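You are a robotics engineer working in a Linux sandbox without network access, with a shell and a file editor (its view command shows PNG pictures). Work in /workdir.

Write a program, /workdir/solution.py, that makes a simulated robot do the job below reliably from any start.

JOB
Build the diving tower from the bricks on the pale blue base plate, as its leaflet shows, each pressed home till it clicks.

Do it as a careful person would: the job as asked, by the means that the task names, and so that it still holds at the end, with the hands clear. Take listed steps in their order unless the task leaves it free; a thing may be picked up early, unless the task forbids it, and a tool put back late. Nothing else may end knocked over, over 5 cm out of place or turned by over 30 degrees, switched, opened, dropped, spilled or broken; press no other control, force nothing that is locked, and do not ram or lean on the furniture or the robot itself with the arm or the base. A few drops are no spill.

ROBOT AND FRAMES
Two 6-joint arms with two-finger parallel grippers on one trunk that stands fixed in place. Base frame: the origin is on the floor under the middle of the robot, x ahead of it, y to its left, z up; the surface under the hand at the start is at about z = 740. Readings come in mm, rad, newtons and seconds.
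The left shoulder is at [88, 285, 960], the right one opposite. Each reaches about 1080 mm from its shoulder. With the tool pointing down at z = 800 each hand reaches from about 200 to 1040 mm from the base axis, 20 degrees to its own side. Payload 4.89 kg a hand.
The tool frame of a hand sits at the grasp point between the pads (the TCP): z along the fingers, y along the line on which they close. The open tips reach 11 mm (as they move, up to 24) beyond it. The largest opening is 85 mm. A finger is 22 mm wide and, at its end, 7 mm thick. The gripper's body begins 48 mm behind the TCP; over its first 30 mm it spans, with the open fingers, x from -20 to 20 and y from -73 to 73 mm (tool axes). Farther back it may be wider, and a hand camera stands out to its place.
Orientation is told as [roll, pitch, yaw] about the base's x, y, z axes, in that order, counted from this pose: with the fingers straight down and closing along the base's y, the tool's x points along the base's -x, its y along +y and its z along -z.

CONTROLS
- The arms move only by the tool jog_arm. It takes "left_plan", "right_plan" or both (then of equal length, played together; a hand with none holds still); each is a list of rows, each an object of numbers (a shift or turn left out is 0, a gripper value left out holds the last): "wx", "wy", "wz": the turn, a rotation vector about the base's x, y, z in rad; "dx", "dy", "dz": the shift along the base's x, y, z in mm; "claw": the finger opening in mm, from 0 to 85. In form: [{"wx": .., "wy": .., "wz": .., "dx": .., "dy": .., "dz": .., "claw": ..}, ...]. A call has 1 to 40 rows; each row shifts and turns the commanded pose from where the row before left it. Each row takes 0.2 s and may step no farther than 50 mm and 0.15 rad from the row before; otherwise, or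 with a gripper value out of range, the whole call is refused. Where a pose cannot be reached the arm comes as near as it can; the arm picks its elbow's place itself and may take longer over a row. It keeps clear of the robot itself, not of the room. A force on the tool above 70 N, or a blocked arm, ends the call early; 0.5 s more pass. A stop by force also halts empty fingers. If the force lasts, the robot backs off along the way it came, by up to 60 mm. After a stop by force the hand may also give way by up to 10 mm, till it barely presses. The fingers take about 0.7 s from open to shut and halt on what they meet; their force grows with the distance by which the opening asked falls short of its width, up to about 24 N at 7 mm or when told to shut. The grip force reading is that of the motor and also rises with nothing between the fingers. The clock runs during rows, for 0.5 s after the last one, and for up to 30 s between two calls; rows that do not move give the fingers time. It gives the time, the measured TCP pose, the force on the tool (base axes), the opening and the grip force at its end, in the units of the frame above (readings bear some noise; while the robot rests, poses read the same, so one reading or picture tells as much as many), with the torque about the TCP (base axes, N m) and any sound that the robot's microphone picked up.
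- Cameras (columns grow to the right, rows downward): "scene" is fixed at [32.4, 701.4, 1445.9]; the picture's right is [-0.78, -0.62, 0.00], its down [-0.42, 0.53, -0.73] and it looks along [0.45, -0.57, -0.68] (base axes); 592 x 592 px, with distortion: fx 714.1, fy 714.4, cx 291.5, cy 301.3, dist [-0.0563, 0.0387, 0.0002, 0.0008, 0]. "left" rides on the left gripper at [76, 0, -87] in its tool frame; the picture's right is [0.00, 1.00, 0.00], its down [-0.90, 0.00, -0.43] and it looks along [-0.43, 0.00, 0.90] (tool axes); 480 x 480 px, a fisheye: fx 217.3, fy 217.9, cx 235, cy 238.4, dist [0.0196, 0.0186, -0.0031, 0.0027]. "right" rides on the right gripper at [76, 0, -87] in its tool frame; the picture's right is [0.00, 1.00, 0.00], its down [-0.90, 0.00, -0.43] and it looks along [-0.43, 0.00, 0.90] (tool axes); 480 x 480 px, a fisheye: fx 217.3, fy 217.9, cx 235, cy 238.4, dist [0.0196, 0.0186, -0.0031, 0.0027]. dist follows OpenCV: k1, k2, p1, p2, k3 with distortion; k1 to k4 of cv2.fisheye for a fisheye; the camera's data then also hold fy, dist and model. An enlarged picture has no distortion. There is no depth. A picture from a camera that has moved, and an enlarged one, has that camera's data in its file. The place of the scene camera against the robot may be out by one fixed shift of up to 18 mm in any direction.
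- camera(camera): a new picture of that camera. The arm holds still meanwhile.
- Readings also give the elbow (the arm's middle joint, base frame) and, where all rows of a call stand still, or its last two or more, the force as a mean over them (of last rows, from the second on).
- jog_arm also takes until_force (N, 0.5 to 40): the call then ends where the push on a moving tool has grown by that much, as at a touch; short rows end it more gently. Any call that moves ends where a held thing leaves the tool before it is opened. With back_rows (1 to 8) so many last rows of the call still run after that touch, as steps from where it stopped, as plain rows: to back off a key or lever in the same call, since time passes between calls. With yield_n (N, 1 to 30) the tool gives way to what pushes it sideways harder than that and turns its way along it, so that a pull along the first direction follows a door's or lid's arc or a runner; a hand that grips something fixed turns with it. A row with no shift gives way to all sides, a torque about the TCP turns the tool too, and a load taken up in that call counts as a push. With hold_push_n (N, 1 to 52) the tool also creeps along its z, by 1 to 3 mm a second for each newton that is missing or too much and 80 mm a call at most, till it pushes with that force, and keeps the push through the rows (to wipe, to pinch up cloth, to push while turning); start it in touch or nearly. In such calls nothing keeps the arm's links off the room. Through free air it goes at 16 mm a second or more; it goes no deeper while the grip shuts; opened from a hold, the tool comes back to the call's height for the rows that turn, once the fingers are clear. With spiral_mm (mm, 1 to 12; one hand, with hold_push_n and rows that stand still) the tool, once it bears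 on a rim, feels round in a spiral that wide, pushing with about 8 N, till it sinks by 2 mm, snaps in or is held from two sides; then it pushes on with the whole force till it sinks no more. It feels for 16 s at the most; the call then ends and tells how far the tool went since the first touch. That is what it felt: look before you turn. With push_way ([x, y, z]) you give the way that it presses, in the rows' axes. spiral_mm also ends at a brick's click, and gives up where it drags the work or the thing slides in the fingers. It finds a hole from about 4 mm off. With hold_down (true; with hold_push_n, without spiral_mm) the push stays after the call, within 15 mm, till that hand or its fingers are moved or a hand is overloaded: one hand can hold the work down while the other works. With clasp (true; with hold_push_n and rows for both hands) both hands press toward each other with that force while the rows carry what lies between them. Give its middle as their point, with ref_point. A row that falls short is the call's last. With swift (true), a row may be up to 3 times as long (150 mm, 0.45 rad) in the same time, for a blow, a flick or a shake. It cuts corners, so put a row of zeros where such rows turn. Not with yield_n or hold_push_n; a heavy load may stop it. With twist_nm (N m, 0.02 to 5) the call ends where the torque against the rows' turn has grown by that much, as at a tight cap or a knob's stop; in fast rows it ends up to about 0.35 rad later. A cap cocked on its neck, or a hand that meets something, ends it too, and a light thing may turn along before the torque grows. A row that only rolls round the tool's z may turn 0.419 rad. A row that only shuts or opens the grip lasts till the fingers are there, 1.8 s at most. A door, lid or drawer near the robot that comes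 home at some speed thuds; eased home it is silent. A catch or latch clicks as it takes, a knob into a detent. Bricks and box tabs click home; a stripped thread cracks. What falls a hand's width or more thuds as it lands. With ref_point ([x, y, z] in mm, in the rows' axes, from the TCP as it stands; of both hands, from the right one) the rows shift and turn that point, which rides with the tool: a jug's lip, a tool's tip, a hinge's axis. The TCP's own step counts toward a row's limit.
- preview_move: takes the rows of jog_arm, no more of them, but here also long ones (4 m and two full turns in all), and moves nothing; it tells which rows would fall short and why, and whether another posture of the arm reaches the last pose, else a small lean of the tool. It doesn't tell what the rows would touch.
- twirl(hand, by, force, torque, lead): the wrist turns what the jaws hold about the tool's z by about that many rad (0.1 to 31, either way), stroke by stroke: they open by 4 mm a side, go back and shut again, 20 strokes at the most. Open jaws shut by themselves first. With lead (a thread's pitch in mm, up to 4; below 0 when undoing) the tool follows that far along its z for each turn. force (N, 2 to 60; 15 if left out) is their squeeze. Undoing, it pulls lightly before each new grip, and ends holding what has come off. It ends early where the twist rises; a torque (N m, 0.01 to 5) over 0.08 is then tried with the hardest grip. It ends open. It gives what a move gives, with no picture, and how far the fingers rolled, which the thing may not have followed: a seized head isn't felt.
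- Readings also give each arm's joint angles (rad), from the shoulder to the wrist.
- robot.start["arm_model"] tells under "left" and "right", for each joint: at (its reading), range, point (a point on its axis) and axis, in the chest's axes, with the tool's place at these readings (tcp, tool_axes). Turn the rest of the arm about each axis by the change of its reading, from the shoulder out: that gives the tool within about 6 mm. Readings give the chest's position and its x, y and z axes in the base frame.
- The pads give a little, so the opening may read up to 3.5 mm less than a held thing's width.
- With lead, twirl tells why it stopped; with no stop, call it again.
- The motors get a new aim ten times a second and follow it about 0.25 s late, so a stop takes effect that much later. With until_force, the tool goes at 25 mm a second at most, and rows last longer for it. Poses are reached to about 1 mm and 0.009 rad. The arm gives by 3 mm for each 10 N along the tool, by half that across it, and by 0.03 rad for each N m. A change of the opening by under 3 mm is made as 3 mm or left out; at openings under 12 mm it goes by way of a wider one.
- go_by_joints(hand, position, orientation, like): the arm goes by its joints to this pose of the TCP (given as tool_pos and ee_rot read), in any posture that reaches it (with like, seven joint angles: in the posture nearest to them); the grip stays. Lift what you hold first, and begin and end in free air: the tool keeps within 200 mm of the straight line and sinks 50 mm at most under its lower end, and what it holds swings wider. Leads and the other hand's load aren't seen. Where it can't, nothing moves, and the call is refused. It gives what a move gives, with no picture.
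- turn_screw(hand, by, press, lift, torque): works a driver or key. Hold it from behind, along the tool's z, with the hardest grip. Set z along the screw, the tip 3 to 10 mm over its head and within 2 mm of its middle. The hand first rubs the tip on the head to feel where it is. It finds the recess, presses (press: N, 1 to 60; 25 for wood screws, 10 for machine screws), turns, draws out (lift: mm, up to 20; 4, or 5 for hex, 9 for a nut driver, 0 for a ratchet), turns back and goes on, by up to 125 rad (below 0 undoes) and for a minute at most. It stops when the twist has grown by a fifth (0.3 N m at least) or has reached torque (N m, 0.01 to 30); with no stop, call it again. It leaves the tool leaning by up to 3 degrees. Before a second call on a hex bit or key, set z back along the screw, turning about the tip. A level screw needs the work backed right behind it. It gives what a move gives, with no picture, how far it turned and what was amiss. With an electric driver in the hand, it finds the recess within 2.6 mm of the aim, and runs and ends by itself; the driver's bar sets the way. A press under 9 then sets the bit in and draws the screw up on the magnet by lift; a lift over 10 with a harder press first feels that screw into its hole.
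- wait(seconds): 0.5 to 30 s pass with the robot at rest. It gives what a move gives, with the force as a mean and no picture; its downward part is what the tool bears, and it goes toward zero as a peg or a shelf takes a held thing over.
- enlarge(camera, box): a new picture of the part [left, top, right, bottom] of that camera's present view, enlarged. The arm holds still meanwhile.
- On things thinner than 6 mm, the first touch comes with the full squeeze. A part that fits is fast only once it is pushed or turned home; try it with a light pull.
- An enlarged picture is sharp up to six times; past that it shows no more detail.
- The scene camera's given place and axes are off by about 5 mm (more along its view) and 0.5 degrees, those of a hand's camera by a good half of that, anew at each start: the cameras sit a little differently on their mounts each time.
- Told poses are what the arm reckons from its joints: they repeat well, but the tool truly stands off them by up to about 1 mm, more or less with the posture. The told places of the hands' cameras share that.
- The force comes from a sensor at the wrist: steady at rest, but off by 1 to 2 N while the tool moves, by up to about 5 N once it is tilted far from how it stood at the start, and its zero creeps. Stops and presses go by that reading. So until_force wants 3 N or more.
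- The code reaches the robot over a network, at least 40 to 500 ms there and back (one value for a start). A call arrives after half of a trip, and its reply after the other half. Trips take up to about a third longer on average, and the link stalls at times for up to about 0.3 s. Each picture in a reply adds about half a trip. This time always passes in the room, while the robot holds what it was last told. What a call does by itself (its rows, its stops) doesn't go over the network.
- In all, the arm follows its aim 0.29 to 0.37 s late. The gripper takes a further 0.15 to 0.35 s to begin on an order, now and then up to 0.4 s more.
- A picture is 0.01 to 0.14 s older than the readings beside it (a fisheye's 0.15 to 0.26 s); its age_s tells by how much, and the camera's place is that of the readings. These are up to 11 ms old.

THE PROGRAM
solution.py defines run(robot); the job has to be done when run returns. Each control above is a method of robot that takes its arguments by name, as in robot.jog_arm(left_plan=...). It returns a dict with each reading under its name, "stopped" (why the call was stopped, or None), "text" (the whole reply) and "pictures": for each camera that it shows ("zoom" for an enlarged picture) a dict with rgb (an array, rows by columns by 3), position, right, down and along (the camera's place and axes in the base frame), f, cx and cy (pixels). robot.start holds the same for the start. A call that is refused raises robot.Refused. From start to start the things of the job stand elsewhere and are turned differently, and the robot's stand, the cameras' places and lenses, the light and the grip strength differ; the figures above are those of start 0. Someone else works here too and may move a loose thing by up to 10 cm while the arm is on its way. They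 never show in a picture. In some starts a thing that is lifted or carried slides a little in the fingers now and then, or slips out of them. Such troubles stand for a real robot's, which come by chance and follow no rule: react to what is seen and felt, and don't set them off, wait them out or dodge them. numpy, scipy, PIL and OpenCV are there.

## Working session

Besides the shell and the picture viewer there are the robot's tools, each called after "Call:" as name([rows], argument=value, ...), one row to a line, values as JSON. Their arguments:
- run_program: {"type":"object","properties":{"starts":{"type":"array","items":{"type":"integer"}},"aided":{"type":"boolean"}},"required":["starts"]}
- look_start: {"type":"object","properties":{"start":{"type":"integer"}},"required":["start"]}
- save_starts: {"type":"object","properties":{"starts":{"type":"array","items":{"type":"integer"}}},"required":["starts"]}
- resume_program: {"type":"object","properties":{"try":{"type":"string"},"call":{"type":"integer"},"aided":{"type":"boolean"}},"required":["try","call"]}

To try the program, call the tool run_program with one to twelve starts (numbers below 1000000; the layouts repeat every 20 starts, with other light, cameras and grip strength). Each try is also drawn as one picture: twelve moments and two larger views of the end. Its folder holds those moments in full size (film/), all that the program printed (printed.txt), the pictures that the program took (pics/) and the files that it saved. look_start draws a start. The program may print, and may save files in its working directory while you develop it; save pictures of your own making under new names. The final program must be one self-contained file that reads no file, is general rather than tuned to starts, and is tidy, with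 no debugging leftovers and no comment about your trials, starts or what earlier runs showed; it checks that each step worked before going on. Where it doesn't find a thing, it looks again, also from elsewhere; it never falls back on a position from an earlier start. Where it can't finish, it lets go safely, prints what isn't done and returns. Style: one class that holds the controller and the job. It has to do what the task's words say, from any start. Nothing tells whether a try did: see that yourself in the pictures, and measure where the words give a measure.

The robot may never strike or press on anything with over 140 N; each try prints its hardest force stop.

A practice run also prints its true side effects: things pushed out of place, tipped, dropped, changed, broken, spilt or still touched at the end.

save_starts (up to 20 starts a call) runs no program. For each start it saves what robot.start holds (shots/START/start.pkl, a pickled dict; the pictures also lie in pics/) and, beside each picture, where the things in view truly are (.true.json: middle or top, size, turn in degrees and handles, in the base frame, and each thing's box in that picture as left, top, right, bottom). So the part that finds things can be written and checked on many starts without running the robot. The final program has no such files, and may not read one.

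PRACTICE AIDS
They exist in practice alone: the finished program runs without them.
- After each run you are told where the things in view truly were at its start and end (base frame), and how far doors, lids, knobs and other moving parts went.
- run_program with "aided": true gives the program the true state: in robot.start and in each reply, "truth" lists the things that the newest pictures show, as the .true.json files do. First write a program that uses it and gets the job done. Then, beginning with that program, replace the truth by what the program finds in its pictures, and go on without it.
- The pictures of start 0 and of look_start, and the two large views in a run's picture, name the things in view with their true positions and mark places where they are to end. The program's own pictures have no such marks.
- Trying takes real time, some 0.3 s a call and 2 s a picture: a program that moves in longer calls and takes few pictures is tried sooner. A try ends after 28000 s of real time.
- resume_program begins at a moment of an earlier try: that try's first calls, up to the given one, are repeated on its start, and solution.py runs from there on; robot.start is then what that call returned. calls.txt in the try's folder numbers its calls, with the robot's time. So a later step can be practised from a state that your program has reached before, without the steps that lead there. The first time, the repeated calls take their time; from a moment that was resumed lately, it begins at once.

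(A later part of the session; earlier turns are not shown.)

View /workdir/dev/ends_024.png

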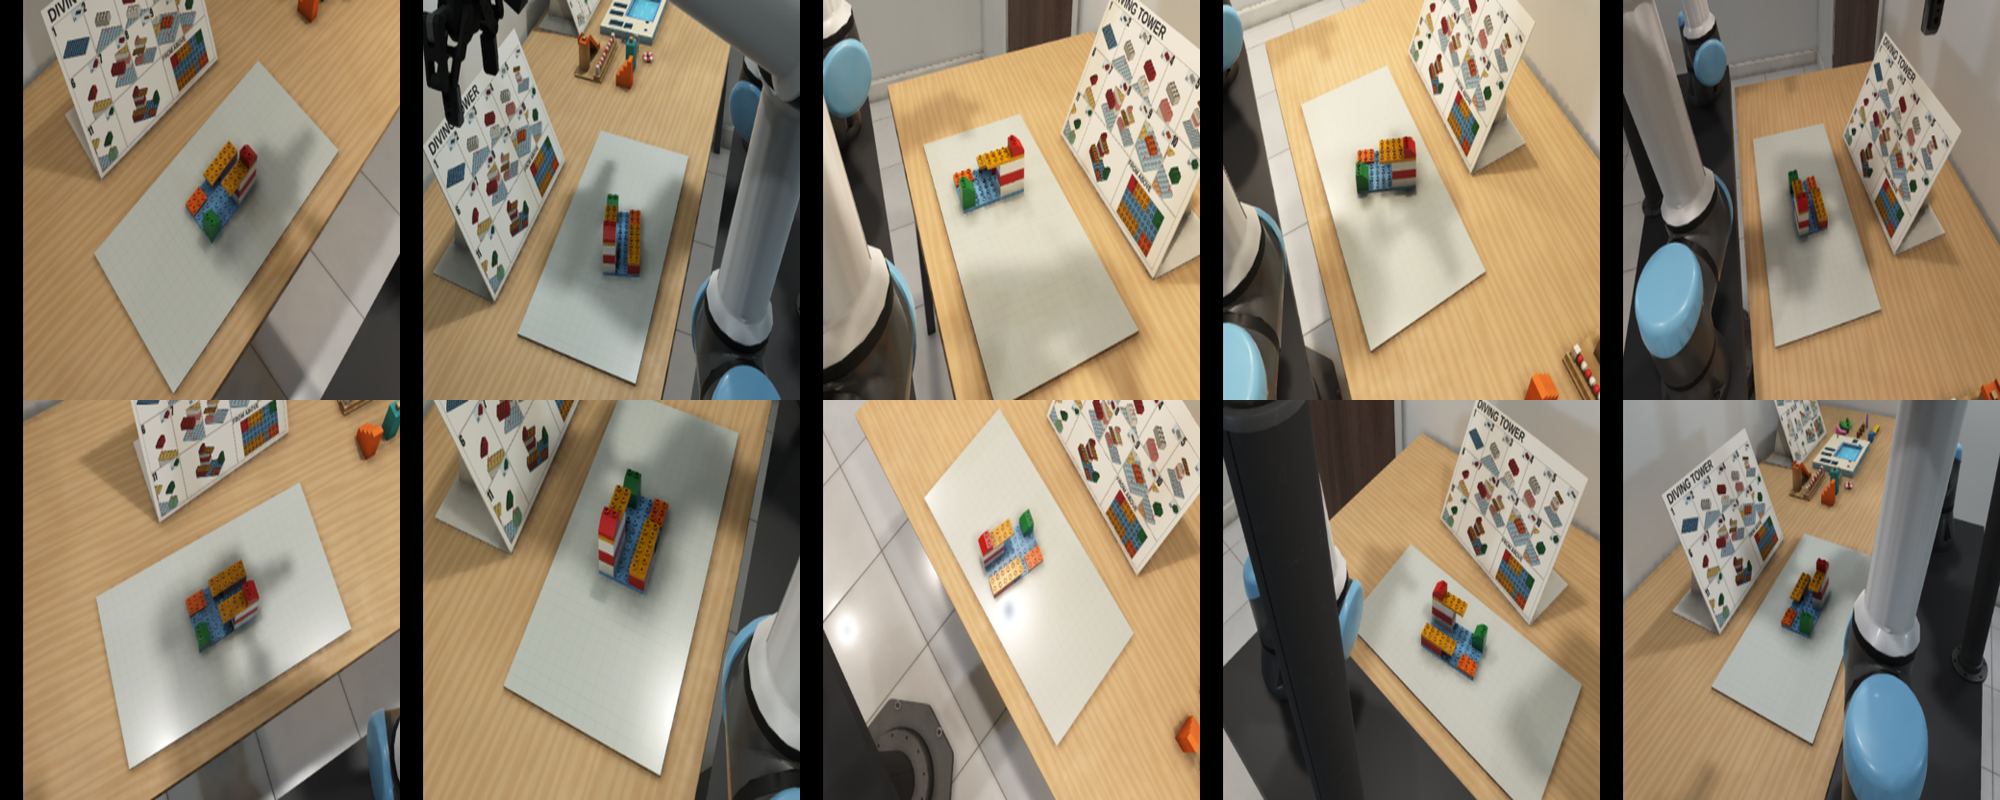

